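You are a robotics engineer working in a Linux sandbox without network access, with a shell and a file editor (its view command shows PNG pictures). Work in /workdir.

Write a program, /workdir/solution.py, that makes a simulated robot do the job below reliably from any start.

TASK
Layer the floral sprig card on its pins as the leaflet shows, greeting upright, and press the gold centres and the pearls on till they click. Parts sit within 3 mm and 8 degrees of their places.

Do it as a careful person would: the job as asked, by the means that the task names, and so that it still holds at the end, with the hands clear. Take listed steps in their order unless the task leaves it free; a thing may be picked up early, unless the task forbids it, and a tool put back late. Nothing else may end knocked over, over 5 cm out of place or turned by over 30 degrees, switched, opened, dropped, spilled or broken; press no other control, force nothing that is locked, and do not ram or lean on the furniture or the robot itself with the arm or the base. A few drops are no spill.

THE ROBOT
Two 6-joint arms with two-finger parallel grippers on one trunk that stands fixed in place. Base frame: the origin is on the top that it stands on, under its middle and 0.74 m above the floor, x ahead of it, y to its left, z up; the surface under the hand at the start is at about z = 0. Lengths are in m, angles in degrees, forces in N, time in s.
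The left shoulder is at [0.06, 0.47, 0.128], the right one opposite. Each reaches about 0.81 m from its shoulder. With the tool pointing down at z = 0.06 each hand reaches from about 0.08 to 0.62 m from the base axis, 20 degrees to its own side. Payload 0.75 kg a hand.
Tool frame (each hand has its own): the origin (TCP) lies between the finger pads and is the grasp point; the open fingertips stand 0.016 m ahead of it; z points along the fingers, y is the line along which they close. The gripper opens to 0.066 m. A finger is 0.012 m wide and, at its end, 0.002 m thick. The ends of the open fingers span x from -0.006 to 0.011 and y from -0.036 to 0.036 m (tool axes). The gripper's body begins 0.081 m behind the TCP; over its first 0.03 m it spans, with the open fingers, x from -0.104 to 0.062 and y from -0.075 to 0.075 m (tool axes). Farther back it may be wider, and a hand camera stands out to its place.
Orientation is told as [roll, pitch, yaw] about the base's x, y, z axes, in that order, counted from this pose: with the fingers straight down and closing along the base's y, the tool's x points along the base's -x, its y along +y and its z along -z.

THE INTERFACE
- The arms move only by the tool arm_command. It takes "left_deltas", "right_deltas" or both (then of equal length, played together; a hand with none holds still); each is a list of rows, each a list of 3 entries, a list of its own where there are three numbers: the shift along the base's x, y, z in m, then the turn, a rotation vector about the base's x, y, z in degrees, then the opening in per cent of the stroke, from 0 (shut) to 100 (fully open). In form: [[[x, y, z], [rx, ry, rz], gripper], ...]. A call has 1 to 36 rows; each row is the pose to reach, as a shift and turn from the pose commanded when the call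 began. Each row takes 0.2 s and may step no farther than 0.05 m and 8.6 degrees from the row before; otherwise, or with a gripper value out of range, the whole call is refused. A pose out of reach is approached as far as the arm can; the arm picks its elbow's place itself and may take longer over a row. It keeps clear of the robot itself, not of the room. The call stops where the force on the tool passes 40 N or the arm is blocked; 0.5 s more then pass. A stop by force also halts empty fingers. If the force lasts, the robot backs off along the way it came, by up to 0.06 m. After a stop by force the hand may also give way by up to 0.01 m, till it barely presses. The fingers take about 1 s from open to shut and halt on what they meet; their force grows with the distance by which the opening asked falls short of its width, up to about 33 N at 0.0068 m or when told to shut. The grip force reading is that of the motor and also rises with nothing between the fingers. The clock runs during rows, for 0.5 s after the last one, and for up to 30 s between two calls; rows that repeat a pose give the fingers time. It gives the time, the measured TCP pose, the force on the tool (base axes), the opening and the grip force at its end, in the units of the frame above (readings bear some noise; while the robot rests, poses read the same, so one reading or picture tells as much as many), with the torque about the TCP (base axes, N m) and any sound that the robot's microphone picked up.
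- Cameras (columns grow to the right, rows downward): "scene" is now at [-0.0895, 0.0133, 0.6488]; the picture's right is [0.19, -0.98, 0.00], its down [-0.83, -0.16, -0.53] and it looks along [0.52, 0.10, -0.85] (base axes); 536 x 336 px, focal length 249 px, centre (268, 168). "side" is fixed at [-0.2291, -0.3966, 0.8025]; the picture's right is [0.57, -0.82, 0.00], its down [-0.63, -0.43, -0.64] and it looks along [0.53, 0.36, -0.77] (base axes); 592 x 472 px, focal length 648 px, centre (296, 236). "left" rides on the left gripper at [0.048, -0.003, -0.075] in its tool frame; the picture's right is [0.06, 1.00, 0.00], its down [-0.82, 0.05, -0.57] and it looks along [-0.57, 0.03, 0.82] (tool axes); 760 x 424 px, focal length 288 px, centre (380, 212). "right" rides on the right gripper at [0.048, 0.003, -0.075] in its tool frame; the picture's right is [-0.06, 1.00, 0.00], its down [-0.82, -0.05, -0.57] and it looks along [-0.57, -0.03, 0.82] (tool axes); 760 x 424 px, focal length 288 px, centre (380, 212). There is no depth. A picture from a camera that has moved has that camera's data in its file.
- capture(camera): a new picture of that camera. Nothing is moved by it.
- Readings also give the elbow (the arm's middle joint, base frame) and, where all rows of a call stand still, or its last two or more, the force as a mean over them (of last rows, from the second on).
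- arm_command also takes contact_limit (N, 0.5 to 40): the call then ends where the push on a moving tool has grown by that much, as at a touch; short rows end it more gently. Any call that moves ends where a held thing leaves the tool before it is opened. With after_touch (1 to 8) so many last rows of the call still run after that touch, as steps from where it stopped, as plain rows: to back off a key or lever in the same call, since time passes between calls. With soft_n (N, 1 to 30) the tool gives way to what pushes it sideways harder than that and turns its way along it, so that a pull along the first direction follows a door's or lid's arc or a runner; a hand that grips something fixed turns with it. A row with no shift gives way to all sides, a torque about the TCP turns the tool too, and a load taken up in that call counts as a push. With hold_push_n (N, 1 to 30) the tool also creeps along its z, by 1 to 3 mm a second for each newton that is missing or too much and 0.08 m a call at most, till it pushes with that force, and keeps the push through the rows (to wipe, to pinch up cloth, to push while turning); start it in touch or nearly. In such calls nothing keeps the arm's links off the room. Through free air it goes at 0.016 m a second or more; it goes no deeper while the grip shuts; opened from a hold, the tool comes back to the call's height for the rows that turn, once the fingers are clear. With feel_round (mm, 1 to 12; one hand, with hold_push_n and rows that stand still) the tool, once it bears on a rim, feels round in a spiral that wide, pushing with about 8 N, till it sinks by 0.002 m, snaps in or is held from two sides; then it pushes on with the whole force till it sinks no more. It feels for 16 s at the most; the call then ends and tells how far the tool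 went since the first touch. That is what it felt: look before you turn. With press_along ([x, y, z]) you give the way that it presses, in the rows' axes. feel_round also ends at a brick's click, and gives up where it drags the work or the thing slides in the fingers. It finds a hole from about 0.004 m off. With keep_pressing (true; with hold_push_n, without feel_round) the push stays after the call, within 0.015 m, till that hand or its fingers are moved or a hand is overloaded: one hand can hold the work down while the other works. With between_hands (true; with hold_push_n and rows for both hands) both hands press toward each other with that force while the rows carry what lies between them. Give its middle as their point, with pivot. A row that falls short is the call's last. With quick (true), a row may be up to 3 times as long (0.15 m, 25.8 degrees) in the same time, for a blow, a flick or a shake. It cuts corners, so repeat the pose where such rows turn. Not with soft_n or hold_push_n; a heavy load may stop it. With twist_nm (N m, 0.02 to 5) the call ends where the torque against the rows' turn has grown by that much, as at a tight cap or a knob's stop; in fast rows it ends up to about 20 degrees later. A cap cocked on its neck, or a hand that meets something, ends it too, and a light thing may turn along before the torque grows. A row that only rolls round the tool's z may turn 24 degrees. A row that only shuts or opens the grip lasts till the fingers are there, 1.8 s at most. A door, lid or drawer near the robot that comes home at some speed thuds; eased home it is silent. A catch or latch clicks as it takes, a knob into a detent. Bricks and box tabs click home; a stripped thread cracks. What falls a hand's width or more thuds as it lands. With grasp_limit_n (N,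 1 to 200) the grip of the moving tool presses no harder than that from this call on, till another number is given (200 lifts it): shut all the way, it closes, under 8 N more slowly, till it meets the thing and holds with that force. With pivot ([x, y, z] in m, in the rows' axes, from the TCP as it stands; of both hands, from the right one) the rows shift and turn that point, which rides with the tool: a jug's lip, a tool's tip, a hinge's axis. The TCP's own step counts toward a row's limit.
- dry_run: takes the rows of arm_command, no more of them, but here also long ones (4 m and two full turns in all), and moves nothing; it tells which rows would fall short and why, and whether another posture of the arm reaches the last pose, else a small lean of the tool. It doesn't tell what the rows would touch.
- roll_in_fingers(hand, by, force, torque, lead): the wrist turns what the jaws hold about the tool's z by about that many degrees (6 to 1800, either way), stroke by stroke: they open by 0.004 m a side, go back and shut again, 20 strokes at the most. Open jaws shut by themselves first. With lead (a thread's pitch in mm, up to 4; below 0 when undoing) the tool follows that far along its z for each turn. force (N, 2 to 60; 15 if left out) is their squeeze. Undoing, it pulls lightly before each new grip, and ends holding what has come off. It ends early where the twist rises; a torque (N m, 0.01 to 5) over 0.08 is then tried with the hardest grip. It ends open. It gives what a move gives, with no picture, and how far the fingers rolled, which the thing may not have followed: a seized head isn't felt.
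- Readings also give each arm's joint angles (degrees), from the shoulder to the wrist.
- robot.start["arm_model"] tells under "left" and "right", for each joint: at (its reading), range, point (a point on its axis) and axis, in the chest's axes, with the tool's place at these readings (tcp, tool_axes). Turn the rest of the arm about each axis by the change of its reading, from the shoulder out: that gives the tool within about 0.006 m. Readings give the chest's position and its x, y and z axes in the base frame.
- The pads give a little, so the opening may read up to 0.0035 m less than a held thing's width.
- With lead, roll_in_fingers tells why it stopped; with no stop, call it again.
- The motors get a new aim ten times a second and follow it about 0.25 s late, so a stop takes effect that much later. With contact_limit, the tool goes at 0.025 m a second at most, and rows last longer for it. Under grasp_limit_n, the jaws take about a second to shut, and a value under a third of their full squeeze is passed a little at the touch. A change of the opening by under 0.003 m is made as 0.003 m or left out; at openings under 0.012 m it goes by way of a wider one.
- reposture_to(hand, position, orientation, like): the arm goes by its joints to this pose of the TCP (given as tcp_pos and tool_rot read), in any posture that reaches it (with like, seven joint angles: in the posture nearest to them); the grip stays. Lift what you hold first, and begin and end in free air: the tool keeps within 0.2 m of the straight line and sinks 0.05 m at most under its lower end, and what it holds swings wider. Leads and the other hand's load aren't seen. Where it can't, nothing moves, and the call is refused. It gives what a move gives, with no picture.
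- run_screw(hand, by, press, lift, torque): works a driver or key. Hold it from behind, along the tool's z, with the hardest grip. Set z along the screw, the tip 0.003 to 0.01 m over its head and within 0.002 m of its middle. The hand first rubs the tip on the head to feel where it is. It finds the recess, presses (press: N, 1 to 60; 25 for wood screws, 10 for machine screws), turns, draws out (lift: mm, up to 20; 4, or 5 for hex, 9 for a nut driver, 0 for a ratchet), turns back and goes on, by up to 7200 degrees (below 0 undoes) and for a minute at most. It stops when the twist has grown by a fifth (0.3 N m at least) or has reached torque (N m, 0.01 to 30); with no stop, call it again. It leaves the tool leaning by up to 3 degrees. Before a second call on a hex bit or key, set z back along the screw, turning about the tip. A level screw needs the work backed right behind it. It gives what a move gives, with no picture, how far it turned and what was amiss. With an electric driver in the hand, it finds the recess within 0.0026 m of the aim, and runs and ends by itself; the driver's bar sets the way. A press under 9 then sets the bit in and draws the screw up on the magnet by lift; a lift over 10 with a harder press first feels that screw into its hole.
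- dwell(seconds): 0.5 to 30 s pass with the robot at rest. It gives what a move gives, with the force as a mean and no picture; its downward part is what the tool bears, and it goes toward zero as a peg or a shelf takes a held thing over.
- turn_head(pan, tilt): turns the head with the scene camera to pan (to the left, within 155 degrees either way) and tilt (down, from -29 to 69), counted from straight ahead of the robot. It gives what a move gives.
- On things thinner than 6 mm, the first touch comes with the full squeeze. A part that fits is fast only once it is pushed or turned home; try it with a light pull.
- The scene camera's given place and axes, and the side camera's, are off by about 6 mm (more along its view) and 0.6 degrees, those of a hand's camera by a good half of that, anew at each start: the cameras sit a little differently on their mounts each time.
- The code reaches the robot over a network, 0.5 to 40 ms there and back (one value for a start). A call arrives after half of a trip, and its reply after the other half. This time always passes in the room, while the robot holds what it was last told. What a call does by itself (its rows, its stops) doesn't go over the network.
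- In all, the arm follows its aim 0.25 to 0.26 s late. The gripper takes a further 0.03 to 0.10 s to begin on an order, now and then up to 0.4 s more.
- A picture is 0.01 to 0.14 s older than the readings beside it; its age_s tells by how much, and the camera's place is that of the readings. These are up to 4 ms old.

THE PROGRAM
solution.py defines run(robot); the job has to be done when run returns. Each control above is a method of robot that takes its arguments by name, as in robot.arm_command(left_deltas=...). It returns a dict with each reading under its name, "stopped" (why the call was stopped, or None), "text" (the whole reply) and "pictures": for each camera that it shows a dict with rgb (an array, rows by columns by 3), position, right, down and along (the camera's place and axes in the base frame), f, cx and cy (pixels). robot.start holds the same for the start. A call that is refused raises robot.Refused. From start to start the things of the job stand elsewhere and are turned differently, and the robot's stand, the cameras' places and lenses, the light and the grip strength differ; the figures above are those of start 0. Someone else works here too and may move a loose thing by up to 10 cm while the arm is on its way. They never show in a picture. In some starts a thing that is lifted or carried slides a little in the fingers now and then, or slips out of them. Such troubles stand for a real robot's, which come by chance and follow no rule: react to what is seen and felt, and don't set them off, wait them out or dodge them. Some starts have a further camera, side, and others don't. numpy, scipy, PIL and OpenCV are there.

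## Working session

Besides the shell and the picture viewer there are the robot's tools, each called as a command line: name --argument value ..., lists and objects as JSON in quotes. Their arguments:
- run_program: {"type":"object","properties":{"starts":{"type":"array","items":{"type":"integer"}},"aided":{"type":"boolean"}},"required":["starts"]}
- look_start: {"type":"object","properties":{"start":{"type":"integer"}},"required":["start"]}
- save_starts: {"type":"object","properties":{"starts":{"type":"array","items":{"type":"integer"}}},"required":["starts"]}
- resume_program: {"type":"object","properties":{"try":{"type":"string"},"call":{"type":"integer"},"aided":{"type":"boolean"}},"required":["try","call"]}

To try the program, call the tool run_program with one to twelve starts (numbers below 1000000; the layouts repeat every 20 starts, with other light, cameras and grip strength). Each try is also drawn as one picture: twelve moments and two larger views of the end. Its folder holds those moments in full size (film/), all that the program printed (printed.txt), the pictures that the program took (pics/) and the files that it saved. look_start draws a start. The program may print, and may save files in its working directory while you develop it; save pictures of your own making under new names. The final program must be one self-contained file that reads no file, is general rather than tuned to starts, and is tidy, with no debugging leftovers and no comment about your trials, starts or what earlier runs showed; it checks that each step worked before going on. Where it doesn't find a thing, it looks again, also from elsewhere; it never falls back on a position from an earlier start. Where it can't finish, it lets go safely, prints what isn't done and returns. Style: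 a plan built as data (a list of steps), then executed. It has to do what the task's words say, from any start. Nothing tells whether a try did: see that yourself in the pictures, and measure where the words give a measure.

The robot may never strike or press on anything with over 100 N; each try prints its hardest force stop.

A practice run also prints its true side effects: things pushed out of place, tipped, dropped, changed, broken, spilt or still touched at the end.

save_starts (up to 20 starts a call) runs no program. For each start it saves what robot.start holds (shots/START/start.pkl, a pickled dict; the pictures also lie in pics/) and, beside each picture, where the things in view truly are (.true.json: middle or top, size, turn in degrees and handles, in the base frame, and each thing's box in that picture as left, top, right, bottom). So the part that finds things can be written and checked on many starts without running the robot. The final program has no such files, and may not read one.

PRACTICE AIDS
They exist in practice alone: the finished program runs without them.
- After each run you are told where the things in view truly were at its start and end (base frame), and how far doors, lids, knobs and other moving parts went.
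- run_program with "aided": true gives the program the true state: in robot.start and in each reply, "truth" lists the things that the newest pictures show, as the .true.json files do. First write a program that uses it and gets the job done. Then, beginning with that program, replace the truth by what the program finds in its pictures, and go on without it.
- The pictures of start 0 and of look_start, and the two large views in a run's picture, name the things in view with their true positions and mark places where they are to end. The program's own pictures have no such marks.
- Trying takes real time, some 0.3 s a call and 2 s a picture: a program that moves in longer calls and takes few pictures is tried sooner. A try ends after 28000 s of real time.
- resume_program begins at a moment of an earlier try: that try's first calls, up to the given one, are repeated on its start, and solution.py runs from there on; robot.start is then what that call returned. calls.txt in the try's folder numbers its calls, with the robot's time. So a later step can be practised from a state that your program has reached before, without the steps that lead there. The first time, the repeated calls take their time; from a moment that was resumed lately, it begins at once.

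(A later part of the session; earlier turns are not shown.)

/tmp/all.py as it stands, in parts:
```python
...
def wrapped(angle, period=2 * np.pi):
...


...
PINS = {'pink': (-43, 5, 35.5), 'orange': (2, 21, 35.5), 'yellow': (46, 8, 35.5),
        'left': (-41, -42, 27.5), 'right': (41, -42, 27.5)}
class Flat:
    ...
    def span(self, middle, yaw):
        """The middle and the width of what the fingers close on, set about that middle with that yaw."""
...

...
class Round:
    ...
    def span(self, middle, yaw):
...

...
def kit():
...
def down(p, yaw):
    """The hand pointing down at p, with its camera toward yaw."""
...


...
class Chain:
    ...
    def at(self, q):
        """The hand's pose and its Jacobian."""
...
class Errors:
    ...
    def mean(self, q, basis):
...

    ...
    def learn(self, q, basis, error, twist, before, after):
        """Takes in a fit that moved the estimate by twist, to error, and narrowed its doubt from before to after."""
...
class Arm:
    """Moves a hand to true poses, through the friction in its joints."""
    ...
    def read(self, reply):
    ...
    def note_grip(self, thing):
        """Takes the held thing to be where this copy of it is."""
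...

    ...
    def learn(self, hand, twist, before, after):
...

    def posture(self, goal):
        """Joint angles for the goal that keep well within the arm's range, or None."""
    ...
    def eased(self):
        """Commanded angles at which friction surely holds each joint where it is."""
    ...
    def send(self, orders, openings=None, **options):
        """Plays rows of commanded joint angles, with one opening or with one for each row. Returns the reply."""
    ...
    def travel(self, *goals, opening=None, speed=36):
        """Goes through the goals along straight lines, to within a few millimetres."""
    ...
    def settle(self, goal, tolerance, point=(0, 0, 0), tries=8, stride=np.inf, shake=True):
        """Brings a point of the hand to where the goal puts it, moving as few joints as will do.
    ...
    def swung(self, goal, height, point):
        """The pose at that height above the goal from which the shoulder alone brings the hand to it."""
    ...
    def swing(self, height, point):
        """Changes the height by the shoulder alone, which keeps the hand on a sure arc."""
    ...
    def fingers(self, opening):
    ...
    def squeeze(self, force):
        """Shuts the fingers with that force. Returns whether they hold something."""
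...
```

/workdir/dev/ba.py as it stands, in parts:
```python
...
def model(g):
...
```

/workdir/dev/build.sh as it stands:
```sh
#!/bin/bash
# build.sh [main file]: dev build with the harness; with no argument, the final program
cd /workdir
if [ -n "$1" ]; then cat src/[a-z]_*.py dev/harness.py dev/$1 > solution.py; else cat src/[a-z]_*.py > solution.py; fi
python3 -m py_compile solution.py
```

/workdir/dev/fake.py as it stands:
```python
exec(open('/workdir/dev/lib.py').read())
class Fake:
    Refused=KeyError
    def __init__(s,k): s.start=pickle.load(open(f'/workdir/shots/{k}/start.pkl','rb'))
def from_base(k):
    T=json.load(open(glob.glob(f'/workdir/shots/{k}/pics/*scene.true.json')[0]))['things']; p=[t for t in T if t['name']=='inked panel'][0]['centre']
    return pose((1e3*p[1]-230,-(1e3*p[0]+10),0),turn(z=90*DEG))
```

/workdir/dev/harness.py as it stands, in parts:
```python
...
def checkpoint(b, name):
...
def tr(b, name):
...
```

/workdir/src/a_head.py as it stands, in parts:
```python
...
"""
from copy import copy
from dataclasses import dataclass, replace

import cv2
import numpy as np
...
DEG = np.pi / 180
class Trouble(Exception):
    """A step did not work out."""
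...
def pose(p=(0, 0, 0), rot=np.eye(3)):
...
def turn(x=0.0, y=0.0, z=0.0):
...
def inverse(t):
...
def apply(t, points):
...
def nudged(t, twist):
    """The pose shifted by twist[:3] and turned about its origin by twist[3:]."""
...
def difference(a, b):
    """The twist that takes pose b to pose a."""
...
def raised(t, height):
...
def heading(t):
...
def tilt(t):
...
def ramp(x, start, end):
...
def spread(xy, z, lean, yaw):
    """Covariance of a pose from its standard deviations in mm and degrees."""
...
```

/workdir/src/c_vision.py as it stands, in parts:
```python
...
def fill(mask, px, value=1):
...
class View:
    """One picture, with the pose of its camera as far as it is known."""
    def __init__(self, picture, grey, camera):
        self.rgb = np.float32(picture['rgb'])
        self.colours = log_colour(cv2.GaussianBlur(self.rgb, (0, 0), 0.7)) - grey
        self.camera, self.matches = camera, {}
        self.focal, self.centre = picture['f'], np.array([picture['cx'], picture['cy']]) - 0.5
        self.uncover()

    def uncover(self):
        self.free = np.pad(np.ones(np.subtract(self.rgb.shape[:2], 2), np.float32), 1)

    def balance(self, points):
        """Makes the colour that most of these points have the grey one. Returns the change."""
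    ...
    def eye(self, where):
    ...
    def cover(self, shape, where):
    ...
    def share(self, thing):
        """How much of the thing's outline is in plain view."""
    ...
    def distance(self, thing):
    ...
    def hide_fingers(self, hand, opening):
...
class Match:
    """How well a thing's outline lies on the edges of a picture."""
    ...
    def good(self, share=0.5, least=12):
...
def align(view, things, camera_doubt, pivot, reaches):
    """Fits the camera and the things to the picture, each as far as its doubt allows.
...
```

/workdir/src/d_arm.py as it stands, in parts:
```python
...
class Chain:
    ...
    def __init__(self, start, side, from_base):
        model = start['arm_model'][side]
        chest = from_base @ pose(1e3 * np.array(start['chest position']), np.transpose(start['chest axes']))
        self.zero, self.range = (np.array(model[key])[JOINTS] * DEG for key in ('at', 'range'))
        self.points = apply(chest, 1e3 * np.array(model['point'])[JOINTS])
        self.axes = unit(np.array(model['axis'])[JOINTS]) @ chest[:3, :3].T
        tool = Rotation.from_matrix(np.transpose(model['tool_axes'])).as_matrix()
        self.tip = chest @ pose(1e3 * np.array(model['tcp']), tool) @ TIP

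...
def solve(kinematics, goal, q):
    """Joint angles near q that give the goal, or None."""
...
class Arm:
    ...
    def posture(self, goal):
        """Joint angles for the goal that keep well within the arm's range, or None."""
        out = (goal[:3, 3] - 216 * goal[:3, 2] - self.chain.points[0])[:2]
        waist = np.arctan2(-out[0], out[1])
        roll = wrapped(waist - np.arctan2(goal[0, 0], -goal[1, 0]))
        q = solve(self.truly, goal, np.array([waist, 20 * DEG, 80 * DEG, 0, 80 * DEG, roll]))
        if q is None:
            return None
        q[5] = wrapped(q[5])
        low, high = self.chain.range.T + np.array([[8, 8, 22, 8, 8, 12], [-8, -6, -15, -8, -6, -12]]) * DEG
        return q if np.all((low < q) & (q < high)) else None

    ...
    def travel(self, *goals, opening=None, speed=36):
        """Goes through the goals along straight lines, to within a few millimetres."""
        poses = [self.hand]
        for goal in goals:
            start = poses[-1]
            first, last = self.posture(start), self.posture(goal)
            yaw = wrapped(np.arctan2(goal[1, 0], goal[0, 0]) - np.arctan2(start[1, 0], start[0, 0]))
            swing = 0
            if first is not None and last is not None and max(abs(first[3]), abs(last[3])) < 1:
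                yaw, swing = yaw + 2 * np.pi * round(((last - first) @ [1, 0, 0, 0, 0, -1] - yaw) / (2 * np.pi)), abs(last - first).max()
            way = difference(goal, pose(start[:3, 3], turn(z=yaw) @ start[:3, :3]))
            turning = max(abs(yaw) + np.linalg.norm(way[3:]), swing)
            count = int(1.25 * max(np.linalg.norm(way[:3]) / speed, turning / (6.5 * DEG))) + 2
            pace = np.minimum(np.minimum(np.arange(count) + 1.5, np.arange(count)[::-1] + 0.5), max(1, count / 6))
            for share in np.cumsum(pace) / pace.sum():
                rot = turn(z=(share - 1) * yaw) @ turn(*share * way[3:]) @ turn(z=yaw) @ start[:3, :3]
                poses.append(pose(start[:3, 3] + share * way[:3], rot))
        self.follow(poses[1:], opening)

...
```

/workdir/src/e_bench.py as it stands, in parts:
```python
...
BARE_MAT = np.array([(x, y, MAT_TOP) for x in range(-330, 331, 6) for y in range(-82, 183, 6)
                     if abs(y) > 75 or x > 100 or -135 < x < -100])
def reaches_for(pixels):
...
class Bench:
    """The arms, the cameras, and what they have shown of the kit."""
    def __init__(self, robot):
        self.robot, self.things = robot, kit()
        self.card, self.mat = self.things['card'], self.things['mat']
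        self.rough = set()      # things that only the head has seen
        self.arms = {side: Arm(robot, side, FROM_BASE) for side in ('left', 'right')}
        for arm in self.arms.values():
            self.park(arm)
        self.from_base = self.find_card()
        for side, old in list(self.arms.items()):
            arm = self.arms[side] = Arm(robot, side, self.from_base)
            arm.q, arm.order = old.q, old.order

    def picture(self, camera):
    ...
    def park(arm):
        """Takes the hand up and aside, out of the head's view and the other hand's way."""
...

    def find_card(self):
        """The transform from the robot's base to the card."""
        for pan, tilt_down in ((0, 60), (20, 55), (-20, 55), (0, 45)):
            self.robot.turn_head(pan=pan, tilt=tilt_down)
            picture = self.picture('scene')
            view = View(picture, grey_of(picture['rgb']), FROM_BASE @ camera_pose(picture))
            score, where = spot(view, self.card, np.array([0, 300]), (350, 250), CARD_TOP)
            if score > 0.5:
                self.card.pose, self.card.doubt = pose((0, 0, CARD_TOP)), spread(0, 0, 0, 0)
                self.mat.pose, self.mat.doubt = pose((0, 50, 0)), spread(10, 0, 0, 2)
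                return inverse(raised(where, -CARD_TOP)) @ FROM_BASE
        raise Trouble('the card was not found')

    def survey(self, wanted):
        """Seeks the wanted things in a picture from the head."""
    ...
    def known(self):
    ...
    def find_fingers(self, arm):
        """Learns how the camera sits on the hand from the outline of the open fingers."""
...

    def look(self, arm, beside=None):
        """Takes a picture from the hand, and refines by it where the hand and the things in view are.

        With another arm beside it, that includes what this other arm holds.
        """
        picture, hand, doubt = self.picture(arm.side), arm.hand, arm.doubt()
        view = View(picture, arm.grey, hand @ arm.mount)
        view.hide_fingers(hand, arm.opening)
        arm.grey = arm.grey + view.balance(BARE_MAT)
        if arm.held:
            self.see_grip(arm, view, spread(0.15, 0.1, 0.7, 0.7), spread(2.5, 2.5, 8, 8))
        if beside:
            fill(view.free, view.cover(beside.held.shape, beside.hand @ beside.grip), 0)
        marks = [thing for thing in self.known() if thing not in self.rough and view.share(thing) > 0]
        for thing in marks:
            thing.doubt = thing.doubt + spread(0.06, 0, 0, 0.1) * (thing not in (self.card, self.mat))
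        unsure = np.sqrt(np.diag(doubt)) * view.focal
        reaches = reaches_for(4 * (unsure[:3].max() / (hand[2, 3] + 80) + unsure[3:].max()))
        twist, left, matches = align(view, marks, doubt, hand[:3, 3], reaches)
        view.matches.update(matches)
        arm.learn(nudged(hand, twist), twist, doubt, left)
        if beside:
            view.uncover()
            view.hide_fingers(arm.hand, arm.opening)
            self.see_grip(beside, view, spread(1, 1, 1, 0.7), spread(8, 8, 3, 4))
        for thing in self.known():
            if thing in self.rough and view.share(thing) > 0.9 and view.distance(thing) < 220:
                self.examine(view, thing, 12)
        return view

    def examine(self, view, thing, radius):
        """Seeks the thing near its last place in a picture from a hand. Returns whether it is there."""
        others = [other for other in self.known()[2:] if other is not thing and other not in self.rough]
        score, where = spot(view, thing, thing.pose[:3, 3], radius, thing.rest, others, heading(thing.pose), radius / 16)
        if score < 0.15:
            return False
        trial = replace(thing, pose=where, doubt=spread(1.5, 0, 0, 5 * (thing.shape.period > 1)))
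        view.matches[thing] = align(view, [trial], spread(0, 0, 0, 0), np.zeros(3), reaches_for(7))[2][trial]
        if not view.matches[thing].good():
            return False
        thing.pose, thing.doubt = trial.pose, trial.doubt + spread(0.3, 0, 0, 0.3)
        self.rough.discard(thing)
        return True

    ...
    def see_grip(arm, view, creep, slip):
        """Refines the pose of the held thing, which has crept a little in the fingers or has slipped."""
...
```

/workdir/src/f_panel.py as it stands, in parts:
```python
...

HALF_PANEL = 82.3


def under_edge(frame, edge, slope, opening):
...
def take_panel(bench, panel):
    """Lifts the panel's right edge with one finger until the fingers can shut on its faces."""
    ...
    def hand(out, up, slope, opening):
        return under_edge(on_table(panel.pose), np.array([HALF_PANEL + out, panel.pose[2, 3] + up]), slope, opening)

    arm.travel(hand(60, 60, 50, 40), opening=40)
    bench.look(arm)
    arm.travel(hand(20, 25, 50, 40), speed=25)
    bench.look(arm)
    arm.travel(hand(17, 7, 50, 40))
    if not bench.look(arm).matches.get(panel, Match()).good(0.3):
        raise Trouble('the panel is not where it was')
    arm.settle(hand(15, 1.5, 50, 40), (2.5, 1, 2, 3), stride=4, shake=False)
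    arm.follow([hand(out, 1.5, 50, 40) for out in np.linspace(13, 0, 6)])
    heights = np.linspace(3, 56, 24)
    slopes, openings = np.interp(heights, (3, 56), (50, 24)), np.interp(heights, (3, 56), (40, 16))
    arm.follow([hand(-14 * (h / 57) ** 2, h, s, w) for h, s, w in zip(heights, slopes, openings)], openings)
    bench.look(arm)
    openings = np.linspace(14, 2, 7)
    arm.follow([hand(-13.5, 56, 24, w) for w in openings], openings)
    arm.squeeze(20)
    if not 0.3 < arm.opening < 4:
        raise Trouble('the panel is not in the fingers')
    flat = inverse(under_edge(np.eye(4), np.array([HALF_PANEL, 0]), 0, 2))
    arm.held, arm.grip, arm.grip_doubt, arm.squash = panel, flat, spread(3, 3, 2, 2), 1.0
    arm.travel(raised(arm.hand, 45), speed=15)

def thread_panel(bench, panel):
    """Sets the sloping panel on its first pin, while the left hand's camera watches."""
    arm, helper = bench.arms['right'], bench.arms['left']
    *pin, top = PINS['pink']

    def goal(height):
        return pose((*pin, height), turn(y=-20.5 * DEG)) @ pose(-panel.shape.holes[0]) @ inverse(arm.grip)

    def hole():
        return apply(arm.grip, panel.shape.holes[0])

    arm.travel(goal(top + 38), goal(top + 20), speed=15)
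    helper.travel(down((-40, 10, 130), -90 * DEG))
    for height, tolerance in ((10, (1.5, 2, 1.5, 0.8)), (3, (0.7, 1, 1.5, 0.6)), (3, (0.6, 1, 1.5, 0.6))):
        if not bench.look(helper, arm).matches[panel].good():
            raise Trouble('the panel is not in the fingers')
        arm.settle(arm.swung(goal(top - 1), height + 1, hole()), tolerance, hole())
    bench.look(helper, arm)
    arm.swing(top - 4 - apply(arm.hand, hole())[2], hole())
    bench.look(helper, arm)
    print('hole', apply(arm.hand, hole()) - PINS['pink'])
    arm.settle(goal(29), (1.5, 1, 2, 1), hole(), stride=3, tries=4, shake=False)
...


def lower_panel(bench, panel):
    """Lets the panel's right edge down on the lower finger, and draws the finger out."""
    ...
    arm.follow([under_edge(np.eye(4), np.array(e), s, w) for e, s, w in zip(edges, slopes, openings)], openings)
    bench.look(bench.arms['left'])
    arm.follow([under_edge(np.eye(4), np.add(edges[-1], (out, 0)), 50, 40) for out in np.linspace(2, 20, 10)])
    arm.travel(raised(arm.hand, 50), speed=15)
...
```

View /workdir/v/s.png

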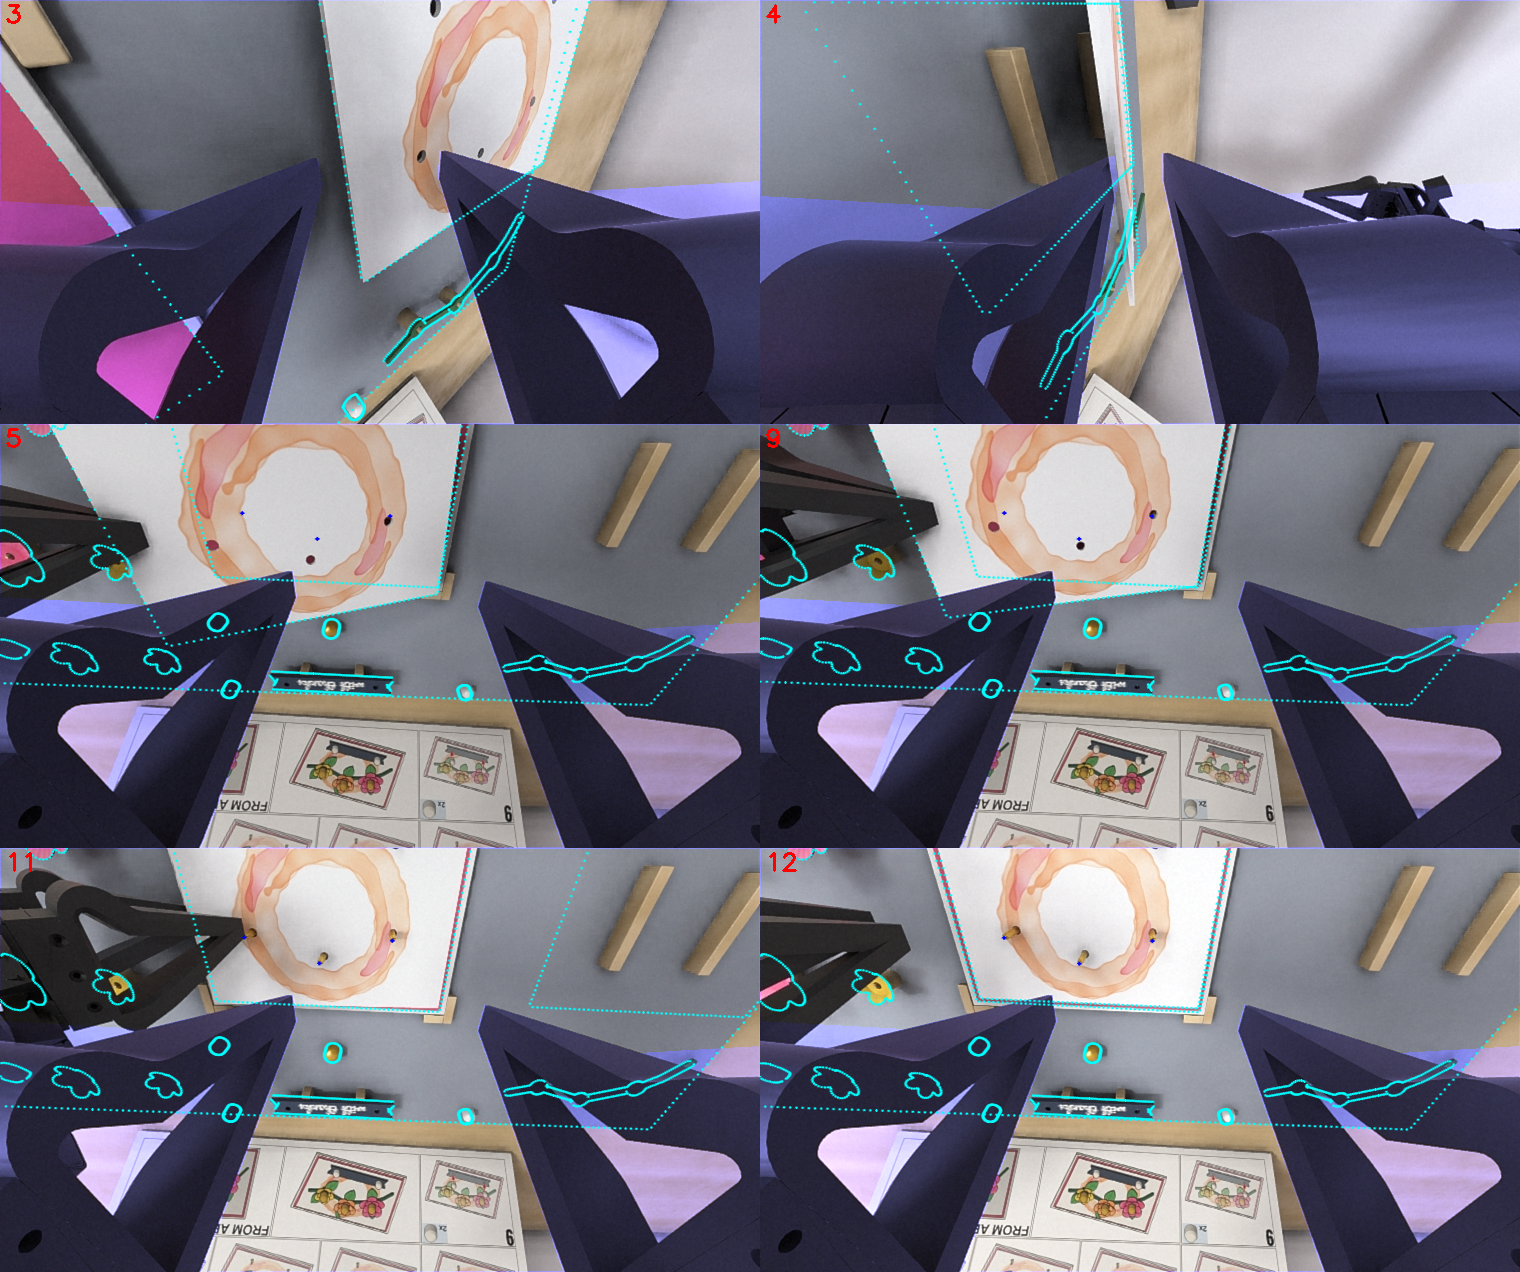

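View /workdir/runs/016_start0/film.png

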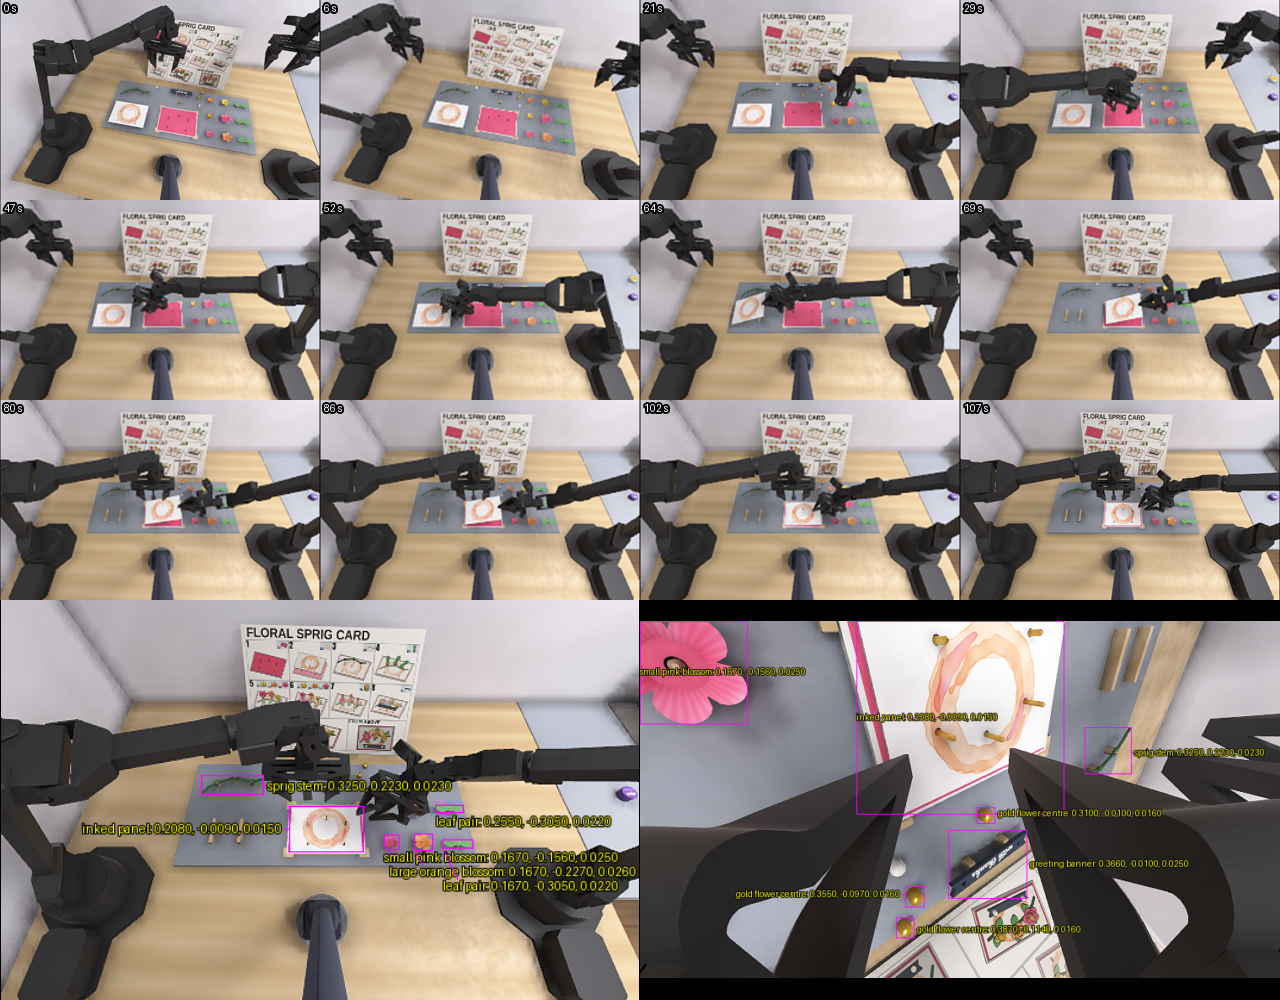

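```bash
cd /workdir; python3 - <<'E'
p='src/e_bench.py'; s=open(p).read()
a=s.index("    def look(self, arm, beside=None):"); b=s.index("    def examine(self")
s=s[:a]+'''    def look(self, arm, beside=None, touched=False):
        """Takes a picture from the hand, and refines by it where the hand and the things in view are.

        That includes what the hand holds, or what the arm beside it holds; this may have touched something.
        """
        view = View(self.picture(arm.side), arm.grey, arm.hand @ arm.mount)
        view.hide_fingers(arm.hand, arm.opening)
        arm.grey = arm.grey + view.balance(BARE_MAT)
        if arm.held:
            creep = spread(0.7, 0.8, 3, 1.5) if touched else spread(0.15, 0.1, 0.7, 0.7)
            self.see_grip(arm, view, creep, spread(2.5, 2.5, 8, 8))
        free = view.free.copy()
        if beside:
            fill(view.free, view.cover(beside.held.shape, beside.hand @ beside.grip), 0)
        self.see_marks(arm, view)
        if beside:
            view.free = free
            self.see_grip(beside, view, spread(1, 1, 1, 0.7), spread(8, 8, 3, 4))
        for thing in self.known():
            if thing in self.rough and view.share(thing) > 0.9 and view.distance(thing) < 220:
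                self.examine(view, thing, 12)
        return view

    def see_marks(self, arm, view):
        """Learns the hand's true pose from the things that are well known and show where they should."""
        hand, doubt = arm.hand, arm.doubt()
        unsure = np.sqrt(np.diag(doubt)) * view.focal
        reaches = reaches_for(4 * (unsure[:3].max() / (hand[2, 3] + 80) + unsure[3:].max()))
        marks = [thing for thing in self.known() if thing not in self.rough and view.share(thing) > 0]
        while marks:
            trials = [replace(t, doubt=t.doubt + spread(0.06, 0, 0, 0.1) * (t not in (self.card, self.mat))) for t in marks]
            twist, left, matches = align(view, trials, doubt, hand[:3, 3], reaches)
            view.matches.update(zip(marks, matches.values()))
            amiss = [t for t in marks if view.matches[t].shown > 20 and not view.matches[t].good(0.3, 0)]
            if not amiss:
                for thing, trial in zip(marks, trials):
                    thing.pose, thing.doubt = trial.pose, trial.doubt
                return arm.learn(nudged(hand, twist), twist, doubt, left)
            view.camera = hand @ arm.mount
            for thing in amiss:
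                marks.remove(thing)
                if thing is not self.mat:
                    fill(view.free, view.cover(thing.shape, thing.pose), 0 if thing.placed else 1)

'''+s[b:]
s=s.replace('''            for thing in amiss:
                marks.remove(thing)
                if thing is not self.mat:
                    fill(view.free, view.cover(thing.shape, thing.pose), 0 if thing.placed else 1)
''','''            marks = [thing for thing in marks if thing not in amiss]
''')
s=s.replace('''        self.rough = set()      # things that only the head has seen
''','''        self.rough = set()      # things that only the head has seen
        self.posts = np.zeros((0, 3))
''')
open(p,'w').write(s)
p='src/c_vision.py'; s=open(p).read()
s=s.replace('''        self.uncover()

    def uncover(self):
''','')
s=s.replace("self.camera, self.matches = camera, {}","self.camera, self.matches = camera, defaultdict(Match)")
open(p,'w').write(s)
p='src/a_head.py'; s=open(p).read()
s=s.replace("from copy import copy\n","from collections import defaultdict\nfrom copy import copy\n")
open(p,'w').write(s)
p='src/f_panel.py'; s=open(p).read()
s=s.replace("""openings)], openings)
    bench.look(arm)
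""","""openings)], openings)
""")
s=s.replace("    bench.look(bench.arms['left'])\n","")
s=s.replace("helper.travel(down((-40, 10, 130), -90 * DEG))","helper.travel(WATCH)")
s=s.replace("HALF_PANEL = 82.3\n","HALF_PANEL = 82.3\nWATCH = down((-45, -12, 125), -90 * DEG)\n")
s=s.replace(".matches.get(panel, Match())",".matches[panel]")
open(p,'w').write(s)
E
cat > src/g_parts.py <<'E'


# ---------------------------------------------------------------- taking and threading the small parts

CRUISE = 62     # height of the fingertips at which they clear everything
BODY = np.array([(x, y * side, -97) for x, y in ((-107, 40), (-30, 75), (25, 75), (62, 25)) for side in (1, -1)])


@dataclass
class Hold:
    """How a kind of part is held."""
    yaws: tuple         # of the hand on the part, in degrees
    height: float       # of the fingertips above the part's underside
    force: float
    drop: float = 0     # how far above its seat it is let go
    give: float = 0     # for a springy part: by how much it is squeezed


def clearance(hand, opening, points):
    """The least distance from the points to the fingers and the gap between them."""
    x, y, z = apply(inverse(hand), points).T
    back = np.maximum(-z, 0)
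    outside = [np.maximum(x - 4.85 - 0.19 * back, -4.85 - 0.375 * back - x), abs(y) - opening / 2 - 2.14 - 0.49 * back, z]
    return np.linalg.norm(np.maximum(outside, 0), axis=0).min()


def strain(arm, hand, opening, obstacles):
    """How awkward this pose is for the arm."""
    q = arm.posture(raised(hand, 35))
    if q is None:
        return np.inf
    body = apply(hand, BODY)
    to_leaflet = np.min(215 + 0.45 * body[:, 2] - body[:, 1])
    return (ramp(q[2], 55 * DEG, 22 * DEG) + 0.2 * abs(q[5]) + 10 * ramp(to_leaflet, 12, -10)
            + 10 * ramp(clearance(hand, opening, obstacles), 7, 0) ** 2)


def choose_grasp(bench, thing, target, hold):
    """The arm, the hand's pose on the thing, and the target turned by the thing's symmetry to suit the hand."""
    period = 2 * np.pi if thing.shape.printed else max(thing.shape.period, 20 * DEG)
    turns = [pose(rot=turn(z=angle)) for angle in np.arange(round(2 * np.pi / period)) * period]
    obstacles = np.vstack([bench.posts, *(apply(t.pose, t.shape.points) for t in bench.known()[2:] if t is not thing)])
    around = [obstacles[np.linalg.norm((obstacles - where[:3, 3])[:, :2], axis=1) > 8] for where in (thing.pose, target)]
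    best = (np.inf,)
    for lean, yaw, arm in product((0, 6, -6, 12, -12, 18, -18), np.multiply(hold.yaws, DEG), bench.arms.values()):
        if abs(lean) / 20 >= best[0]:
            break
        middle, width = thing.shape.span(np.array([0, 0, hold.height]), yaw)
        grasp = down(middle, yaw) @ pose(rot=turn(y=lean * DEG))
        picks = [strain(arm, thing.pose @ t @ grasp, width + 14, around[0]) for t in turns]
        places = [strain(arm, raised(target, hold.drop) @ t @ grasp, width + 8, around[1]) for t in turns]
        cost = min(picks) + min(places) + abs(lean) / 20
        if cost < best[0]:
            first, last = turns[np.argmin(picks)], turns[np.argmin(places)]
            best = cost, arm, first @ grasp, target @ last @ inverse(first), width
    if len(best) == 1:
        raise Trouble('it is out of reach')
    return best[1:]


def carry(arm, goal, opening=None):
    """Takes the hand to the goal over the top of everything."""
    ways = [raised(end, CRUISE - end[2, 3]) for end in (arm.hand, goal) if end[2, 3] < CRUISE - 8]
    arm.travel(*ways, goal, opening=opening)


def pick(bench, arm, thing, grasp, width, hold):
    carry(arm, raised(thing.pose @ grasp, 35), 60)
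    if not bench.examine(bench.look(arm), thing, 25):
        raise Trouble('it is not where it was')
    arm.travel(raised(thing.pose @ grasp, 5), opening=width + 14)
    if not bench.look(arm).matches[thing].good(0.35):
        raise Trouble('it is not where it was')
    arm.settle(thing.pose @ grasp, (0.9, 1, 2, 2), tries=4)
    if hold.give:
        arm.send([arm.eased()] * 8, width - hold.give, grasp_limit_n=hold.force)
    else:
        arm.squeeze(hold.force)
    if arm.opening < 0.6 * width:
        raise Trouble('the fingers missed it')
    arm.held, arm.squash = thing, min(1, (arm.opening + 0.8) / width) if hold.give else 1
    arm.note_grip(replace(thing, doubt=spread(0.8, 0.4, 2, 2)))
    arm.grip[1, 3] = inverse(grasp)[1, 3]
    arm.settle(raised(arm.hand, 8), (2, 2.5, 3, 3), stride=3, tries=4, shake=False)
    arm.travel(raised(arm.hand, 20))
    check_grip(bench, arm)


def check_grip(bench, arm, touched=False):
    if not bench.look(arm, touched=touched).matches[arm.held].good(0.35):
        raise Trouble('it is no longer in the fingers')


def hand_for(arm, target, height):
    """The hand's pose that has the held thing over its target, with its underside at that height."""
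    return raised(target, height - target[2, 3]) @ inverse(arm.grip)


def astray(arm, target):
    """How far the held thing's worst hole is from its pin, and the height of its highest hole."""
    holes = arm.held.shape.holes
    now = apply(arm.hand @ arm.grip, holes)
    return np.linalg.norm((now - apply(target, holes))[:, :2], axis=1).max(), now[:, 2].max()


def aim(bench, arm, target, top):
    """Brings the held thing to just above its pins."""
    lever = max(np.linalg.norm(arm.held.shape.holes, axis=1).max(), 10)
    tolerance = (0.6, 1, min(2, 60 / lever), 25 / lever)
    for _ in range(5):
        check_grip(bench, arm)
        before, point = arm.q, arm.grip[:3, 3]
        met = arm.settle(arm.swung(hand_for(arm, target, top - 0.5), 3, point), tolerance, point, tries=6)
        if met and abs(arm.q - before).max() < 0.35 * DEG:
            return


def thread(bench, arm, target, top, depth):
    """Lowers the held thing onto its pins, till its underside is at that depth under their tops."""
    carry(arm, hand_for(arm, target, top + 8))
    for _ in range(4):
        aim(bench, arm, target, top)
        arm.swing(top - 3 - (arm.hand @ arm.grip)[2, 3], arm.grip[:3, 3])
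        for sunk in (3, *np.linspace(3, depth, int(depth / 6) + 1)[1:]):
            arm.settle(hand_for(arm, target, top - sunk), (1.5, 1.2, 3, 3), arm.grip[:3, 3], 4, stride=3.5, shake=False)
            check_grip(bench, arm, touched=True)
            off, height = astray(arm, target)
            print('   sunk', sunk, 'off', round(off, 1), 'depth', round(top - height, 1))
            if off > 2 or height > top - sunk + 2:
                break
        else:
            return
        arm.settle(raised(arm.hand, top + 5 - height), (2, 2, 3, 3), stride=4, shake=False)
    raise Trouble('it would not go on its pins')


def let_go(arm):
    arm.held = None
    arm.fingers(arm.opening + 9)
    arm.settle(raised(arm.hand, 6), (2.5, 3, 3, 3), stride=4, tries=2, shake=False)
    arm.travel(raised(arm.hand, 25))
    arm.fingers(60)


def lay(bench, step, thing):
    arm, grasp, target, width = choose_grasp(bench, thing, step.target(thing), step.hold)
    print(thing.name, arm.side, 'pick yaw', heading(thing.pose @ grasp @ pose(rot=np.diag([1, -1, -1]))) / DEG, 'place yaw', heading(target @ grasp @ pose(rot=np.diag([1, -1, -1]))) / DEG, 'lean', 180 - tilt(grasp) / DEG)
    bench.make_way(arm)
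    pick(bench, arm, thing, grasp, width, step.hold)
    thread(bench, arm, target, step.top, step.top - step.seat - step.hold.drop)
    let_go(arm)
    thing.pose, thing.doubt, thing.placed = target, spread(0.7, 1.5, 3, 5), True
    view = bench.look(arm)
    print('placed', difference(thing.pose, target) / [1, 1, 1, DEG, DEG, DEG], view.matches[thing])
E
cat > src/h_plan.py <<'E'


# ---------------------------------------------------------------- the plan

@dataclass
class Step:
    action: object
    part: str
    hold: Hold
    pins: tuple
    seat: float         # height of the part's underside when it is home
    angle: float = 0    # degrees

    @property
    def top(self):
        return max(PINS[pin][2] for pin in self.pins)

    def target(self, thing):
        middle = np.mean([PINS[pin] for pin in self.pins], axis=0) - thing.shape.holes.mean(axis=0)
        return pose((*middle[:2], self.seat), turn(z=self.angle * DEG))


STEM = Hold((0, 180), -1.5, 7, drop=3.5)
LEAVES = Hold((0,), -1.5, 6, drop=3.5)
LARGE = Hold((-18, 18), 3.5, 4, drop=2.8, give=3.5)
SMALL = Hold((-18, 18), 4, 4, drop=4, give=3.5)
BANNER = Hold((0, 180), -0.5, 8, drop=3)
CAP = Hold((0,), 5.5, 30)

PLAN = [
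    Step(lay, 'stem', STEM, ('pink', 'orange', 'yellow'), 16.3),
    Step(lay, 'leaves', LEAVES, ('pink',), 19.4, 108),
    Step(lay, 'leaves', LEAVES, ('orange',), 19.4, 82),
    Step(lay, 'leaves', LEAVES, ('yellow',), 19.4, 64.6),
    Step(lay, 'large pink', LARGE, ('pink',), 21.9, 0),
    Step(lay, 'large orange', LARGE, ('orange',), 21.9, 18),
    Step(lay, 'large yellow', LARGE, ('yellow',), 21.9, 36),
    Step(lay, 'small pink', SMALL, ('pink',), 25.6, 36),
    Step(lay, 'small orange', SMALL, ('orange',), 25.6, 54),
    Step(lay, 'small yellow', SMALL, ('yellow',), 25.6, 0),
]


def part_for(bench, step):
    """Of the loose parts that fit the step, the one farthest from the robot."""
    loose = [thing for thing in bench.known() if thing.name.startswith(step.part) and not thing.placed]
    return max(loose, key=lambda thing: thing.pose[1, 3])
E
python3 - <<'E'
p='/workdir/src/a_head.py'; s=open(p).read()
s=s.replace("from dataclasses import dataclass, replace\n","from dataclasses import dataclass, replace\nfrom itertools import product\n")
open(p,'w').write(s)
p='/workdir/src/e_bench.py'; s=open(p).read()
s=s.replace('''    def find_card(self):''','''    def make_way(self, arm):
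        for other in self.arms.values():
            if other is not arm and abs(other.hand[0, 3]) < 300:
                self.park(other)

    def find_card(self):''')
open(p,'w').write(s)
E
cat > dev/p3.py <<'E'
def main(r):
    b = Bench(r); b.survey(list(b.things.values())[2:])
    p = [t for t in r.start['truth'] if t['name'] == 'inked panel'][0]['centre']; r.base = b.true_base = pose((1e3*p[1]-230, -(1e3*p[0]+10), 0), turn(z=90*DEG))
    for arm in b.arms.values(): print(b.find_fingers(arm), arm.mount[:3, 3])
    a, l = b.arms['right'], b.arms['left']
    for p, yaw in (((20, -10, 90), -70), ((60, 0, 60), 0), ((170, 40, 70), -20)):
        a.travel(down(p, yaw * DEG)); b.look(a)
    b.park(a)
    for goal in (down((-60, 0, 60), np.pi), WATCH):
        l.travel(goal); b.look(l)
    checkpoint(b, 'cal')
    panel = b.things['panel']
    take_panel(b, panel); checkpoint(b, 'took')
    thread_panel(b, panel); checkpoint(b, 'thr')
    lower_panel(b, panel); panel.placed = True
    v = b.look(l); print(panel.pose[:3, 3], v.matches[panel]); checkpoint(b, 'panel')
    for k, step in enumerate(PLAN):
        t = part_for(b, step); step.action(b, step, t); print('truth', tr(b, t.name.split()[0][:3] if t.name[0] == 'l' and t.name[1] == 'e' else t.name)); checkpoint(b, str(k))
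E
dev/build.sh p3.py
cat > dev/t4.py <<'E'
exec(open('/workdir/dev/fake.py').read())
for k in (0,2,5,8,10):
    b=Bench.__new__(Bench); b.things=kit(); b.posts=np.zeros((0,3)); b.arms={s:Arm(Fake(k),s,from_base(k)) for s in ('left','right')}
    b.things['card'].pose=b.things['mat'].pose=np.eye(4)
    for step in PLAN:
        t=b.things[step.part if step.part!='leaves' else 'leaves 1']
        t.pose=pose({'stem':(-230,137,21),'leav':(295,135,21),'larg':(216,135,21),'smal':(145,135,21)}[step.part[:4]]); b.things['panel'].pose=pose((0,0,14.3))
        t0=time.time(); arm,grasp,target,width=choose_grasp(b,t,step.target(t),step.hold); F=pose(rot=np.diag([1,-1,-1]))
        print(k,t.name,arm.side,round(heading(t.pose@grasp@F)/DEG),round(heading(target@grasp@F)/DEG),round(180-tilt(grasp)/DEG),round(width,1),(arm.posture(target@grasp)/DEG).round(),round(time.time()-t0,1))
        t.pose=target
E
python3 dev/t4.py
```

```text
0 stem left 180 180 0 14.2 [ 71.  38.  71.  -0.  71. -19.] 0.1
0 leaves 1 right 0 -72 0 13.8 [73. 40. 66.  0. 74. 55.] 0.3
0 leaves 1 right 0 -98 0 13.8 [69. 33. 80.  0. 67. 77.] 0.3
0 leaves 1 right 0 65 0 13.8 [ 70.  25.  94.  -0.  62. -85.] 0.3
0 large pink right -18 -18 0 43.5 [73. 40. 65.  0. 75.  1.] 0.2
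0 large orange right -18 0 0 37.8 [ 70.  33.  78.  -0.  69. -20.] 0.2
0 large yellow right -54 -18 0 33.2 [69. 24. 92.  0. 63. -3.] 0.2
0 small pink right -54 -18 0 31.4 [73. 40. 64.  0. 76.  1.] 1.3
0 small orange right -54 0 0 27.2 [ 70.  32.  78.  -0.  70. -20.] 1.4
0 small yellow right -18 -18 0 23.9 [69. 24. 92.  0. 64. -3.] 1.4
2 stem left 180 180 0 14.2 [ 63.  33.  81.  -0.  67. -27.] 0.1
2 leaves 1 right 0 -72 6 13.8 [71. 54. 40. -5. 82. 54.] 0.3
2 leaves 1 right 0 -98 0 13.8 [66. 47. 54.  0. 79. 74.] 0.2
2 leaves 1 right 0 65 0 13.8 [ 66.  36.  74.  -0.  70. -88.] 0.2
2 large pink right -18 -18 12 43.5 [70. 45. 57.  1. 66. -3.] 1.1
2 large orange right -54 36 0 37.8 [ 67.  46.  53.  -0.  80. -59.] 0.5
2 large yellow right -54 -18 0 33.2 [66. 36. 72. -0. 72. -6.] 0.2
2 small pink right -54 -18 6 31.4 [70. 51. 44.  0. 79. -2.] 1.5
2 small orange right -54 0 0 27.2 [ 67.  47.  52.  -0.  81. -23.] 1.3
2 small yellow right -18 -18 0 23.9 [66. 36. 71. -0. 73. -6.] 1.2
5 stem left 180 180 0 14.2 [ 61.  47.  54.  -0.  79. -29.] 0.2
5 leaves 1 right 0 -72 0 13.8 [63. 50. 48.  0. 82. 45.] 0.3
5 leaves 1 right 0 -98 0 13.8 [59. 41. 64.  0. 75. 67.] 0.3
5 leaves 1 right 0 -115 0 13.8 [58. 32. 81.  0. 67. 83.] 0.3
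5 large pink right -54 -54 6 43.5 [64. 44. 57. -3. 73. 29.] 0.6
5 large orange right -90 0 0 37.8 [ 60.  41.  62.  -0.  76. -30.] 0.2
5 large yellow right -54 -18 0 33.2 [ 58.  32.  79.  -0.  69. -14.] 0.2
5 small pink right -54 -18 0 31.4 [63. 50. 46. -0. 84. -9.] 1.5
5 small orange right -54 0 0 27.2 [ 60.  41.  62.  -0.  77. -30.] 1.4
5 small yellow right -54 -54 0 23.9 [58. 32. 79.  0. 69. 22.] 1.6
8 stem left 180 180 0 14.2 [ 76.  35.  77.  -0.  69. -14.] 0.1
8 leaves 1 right 0 -72 0 13.8 [78. 38. 71.  0. 72. 60.] 0.3
8 leaves 1 right 0 -98 0 13.8 [75. 30. 85.  0. 65. 83.] 0.3
8 leaves 1 right 0 65 0 13.8 [ 76.  22.  98.  -0.  60. -79.] 0.3
8 large pink right -18 -18 0 43.5 [78. 38. 70.  0. 73.  6.] 0.2
8 large orange right -18 0 0 37.8 [ 75.  30.  83.  -0.  67. -15.] 0.2
8 large yellow right -54 -18 0 33.2 [76. 22. 97.  0. 62.  4.] 0.2
8 small pink right -54 -18 0 31.4 [78. 37. 69.  0. 74.  6.] 1.3
8 small orange right -54 0 0 27.2 [ 76.  29.  83.  -0.  68. -14.] 1.3
8 small yellow right -18 -18 0 23.9 [76. 22. 96.  0. 62.  3.] 1.4
10 stem left 180 180 0 14.2 [ 66.  42.  64.  -0.  74. -24.] 0.1
10 leaves 1 right 0 -72 0 13.8 [68. 44. 59.  0. 77. 50.] 0.3
10 leaves 1 right 0 -98 0 13.8 [64. 36. 73.  0. 70. 72.] 0.3
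10 leaves 1 right 0 -115 0 13.8 [63. 28. 88.  0. 64. 88.] 0.3
10 large pink right -54 18 0 43.5 [ 68.  44.  58.  -0.  78. -40.] 0.2
10 large orange right -18 0 0 37.8 [ 65.  36.  72.  -0.  72. -26.] 0.2
10 large yellow right -54 -18 0 33.2 [64. 28. 87. -0. 66. -8.] 0.2
10 small pink right -54 -18 0 31.4 [68. 44. 57. -0. 79. -4.] 1.3
10 small orange right -54 0 0 27.2 [ 65.  36.  72.  -0.  72. -25.] 1.2
10 small yellow right -54 -54 0 23.9 [63. 28. 86.  0. 66. 27.] 1.3
```

run_program --starts '[0]' --aided true

```text
start 0: the program ran to its end; ended at 25 s after 19 calls; force stops 0; side effects: none; picture: runs/017_start0/film.png
truly, at the start (base frame, m): inked panel middle [0.198, 0.22, 0.024], turned -90.0 degrees; sprig stem middle [0.325, 0.223, 0.023], turned -90.0 degrees; leaf pair middle [0.343, -0.305, 0.022], turned -90.0 degrees; large pink blossom middle [0.255, -0.227, 0.026], turned -90.0 degrees; small pink blossom middle [0.167, -0.156, 0.025], turned -90.0 degrees; leaf pair middle [0.255, -0.305, 0.022], turned -90.0 degrees; large orange blossom middle [0.167, -0.227, 0.026], turned -90.0 degrees; small orange blossom middle [0.343, -0.156, 0.025], turned -90.0 degrees; leaf pair middle [0.167, -0.305, 0.022], turned -90.0 degrees; large yellow blossom middle [0.343, -0.227, 0.026], turned -90.0 degrees; small yellow blossom middle [0.255, -0.156, 0.025], turned -90.0 degrees; greeting banner middle [0.366, -0.01, 0.025], turned -90.0 degrees; gold flower centre middle [0.355, -0.097, 0.016], turned 70.0 degrees; gold flower centre middle [0.387, -0.114, 0.016], turned -179.0 degrees; gold flower centre middle [0.31, -0.01, 0.016], turned -90.0 degrees; white pearl middle [0.38, 0.124, 0.015], turned 123.0 degrees
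truly, at the end (base frame, m): inked panel middle [0.198, 0.22, 0.024], turned -90.0 degrees; sprig stem middle [0.325, 0.223, 0.023], turned -90.0 degrees; leaf pair middle [0.343, -0.305, 0.022], turned -90.0 degrees; large pink blossom middle [0.255, -0.227, 0.026], turned -90.0 degrees; small pink blossom middle [0.167, -0.156, 0.025], turned -90.0 degrees; leaf pair middle [0.255, -0.305, 0.022], turned -90.0 degrees; large orange blossom middle [0.167, -0.227, 0.026], turned -90.0 degrees; small orange blossom middle [0.343, -0.156, 0.025], turned -90.0 degrees; leaf pair middle [0.167, -0.305, 0.022], turned -90.0 degrees; large yellow blossom middle [0.343, -0.227, 0.026], turned -90.0 degrees; small yellow blossom middle [0.255, -0.156, 0.025], turned -90.0 degrees; greeting banner middle [0.366, -0.01, 0.025], turned -90.0 degrees; gold flower centre middle [0.355, -0.097, 0.016], turned 70.0 degrees; gold flower centre middle [0.387, -0.114, 0.016], turned -179.0 degrees; gold flower centre middle [0.31, -0.01, 0.016], turned -90.0 degrees; white pearl middle [0.38, 0.124, 0.015], turned 123.0 degrees
True [ 44.52  -5.89 -92.35]
True [ 43.04   3.44 -86.16]
  look 0 call 13 r at [ 26. -27.  93.] innov [  3.95 -14.83   3.23] hits 202 / 223
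  look 1 call 15 r at [60. -0. 61.] innov [ 0.39 -1.09 -0.  ] hits 277 / 296
  look 2 call 17 r at [171.  38.  72.] innov [ 1.07 -1.6   1.48] hits 407 / 436
Traceback (most recent call last):
  File "solution.py", line 1339, in run
    try: main(r)
         ~~~~^^^
  File "solution.py", line 1359, in main
    l.travel(goal); b.look(l)
    ~~~~~~~~^^^^^^
  File "solution.py", line 762, in travel
    self.follow(poses[1:], opening)
    ~~~~~~~~~~~^^^^^^^^^^^^^^^^^^^^
  File "solution.py", line 735, in follow
    raise Trouble(f'the {self.side} arm cannot reach {goal[:3, 3].round()}')
<run_path>.Trouble: the left arm cannot reach [-240.   75.  121.]

calls 19 pics 7 real 18
```

```bash
cd /workdir; cat > dev/t5.py <<'E'
exec(open('/workdir/dev/fake.py').read())
for s in ('left','right'):
    a=Arm(Fake(0),s,from_base(0)); print(s,a.chain.zero/DEG,a.chain.axes,a.chain.range/DEG, a.q/DEG); print(a.chain.at(a.q)[1])
E
python3 dev/t5.py
```

```text
left [53.86 26.34 55.    0.05 99.52 53.49] [[ 0.    0.   -1.  ]
 [-0.59  0.81  0.  ]
 [-0.59  0.81  0.  ]
 [-0.8  -0.58 -0.15]
 [-0.59  0.81 -0.  ]
 [ 0.01  0.01  1.  ]] [[-175.  175.]
 [-104.   70.]
 [   2.  178.]
 [-175.  175.]
 [-105.  126.]
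 [-175.  175.]] [53.84 26.39 54.97  0.02 99.52 53.46]
[[ 280.15   57.81 -137.77  125.16 -174.06    3.18]
 [-387.41   42.3  -100.8  -171.73 -127.34   -0.02]
 [   0.   -478.08 -291.37    2.6     5.21   -0.04]
 [   0.     -0.59   -0.59   -0.8    -0.59    0.01]
 [   0.      0.81    0.81   -0.58    0.81    0.01]
 [  -1.      0.     -0.     -0.15   -0.      1.  ]]
right [26.47 -2.6  85.64  0.03 97.83 26.3 ] [[ 0.    0.    1.  ]
 [-0.89 -0.45  0.  ]
 [-0.89 -0.45  0.  ]
 [-0.44  0.89  0.12]
 [-0.89 -0.45  0.  ]
 [ 0.01 -0.01 -1.  ]] [[-175.  175.]
 [-104.   70.]
 [   2.  178.]
 [-175.  175.]
 [-105.  126.]
 [-175.  175.]] [26.53 -2.56 85.61 -0.02 97.81 26.4 ]
[[-301.62  -55.01   80.17 -190.79   96.39   -3.19]
 [-152.16  110.06 -160.41  -95.53 -192.92   -0.02]
 [   0.   -337.82 -291.71    1.32    6.05   -0.02]
 [   0.     -0.89   -0.89   -0.44   -0.89    0.01]
 [   0.     -0.45   -0.45    0.89   -0.45   -0.01]
 [   1.      0.      0.      0.12   -0.     -1.  ]]
```

```bash
cd /workdir; python3 - <<'E'
p='src/d_arm.py'; s=open(p).read()
s=s.replace("""        q = solve(self.truly, goal, np.array([waist, 20 * DEG, 80 * DEG, 0, 80 * DEG, roll]))""","""        q = solve(self.truly, goal, np.array([self.chain.sense * waist, 20 * DEG, 80 * DEG, 0, 80 * DEG, self.chain.sense * roll]))""")
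s=s.replace("""        tool = Rotation.from_matrix(np.transpose(model['tool_axes'])).as_matrix()
""","""        self.sense = np.sign(self.axes[0, 2])       # the arms are mirror images
        tool = Rotation.from_matrix(np.transpose(model['tool_axes'])).as_matrix()
""")
s=s.replace("""                yaw, swing = yaw + 2 * np.pi * round(((last - first) @ [1, 0, 0, 0, 0, -1] - yaw) / (2 * np.pi)), abs(last - first).max()
""","""                by_joints = self.chain.sense * (last - first) @ [1, 0, 0, 0, 0, -1]
                yaw, swing = by_joints + wrapped(yaw - by_joints), abs(last - first).max()
""")
open(p,'w').write(s)
E
dev/build.sh p3.py
```

```text
(no output)
```

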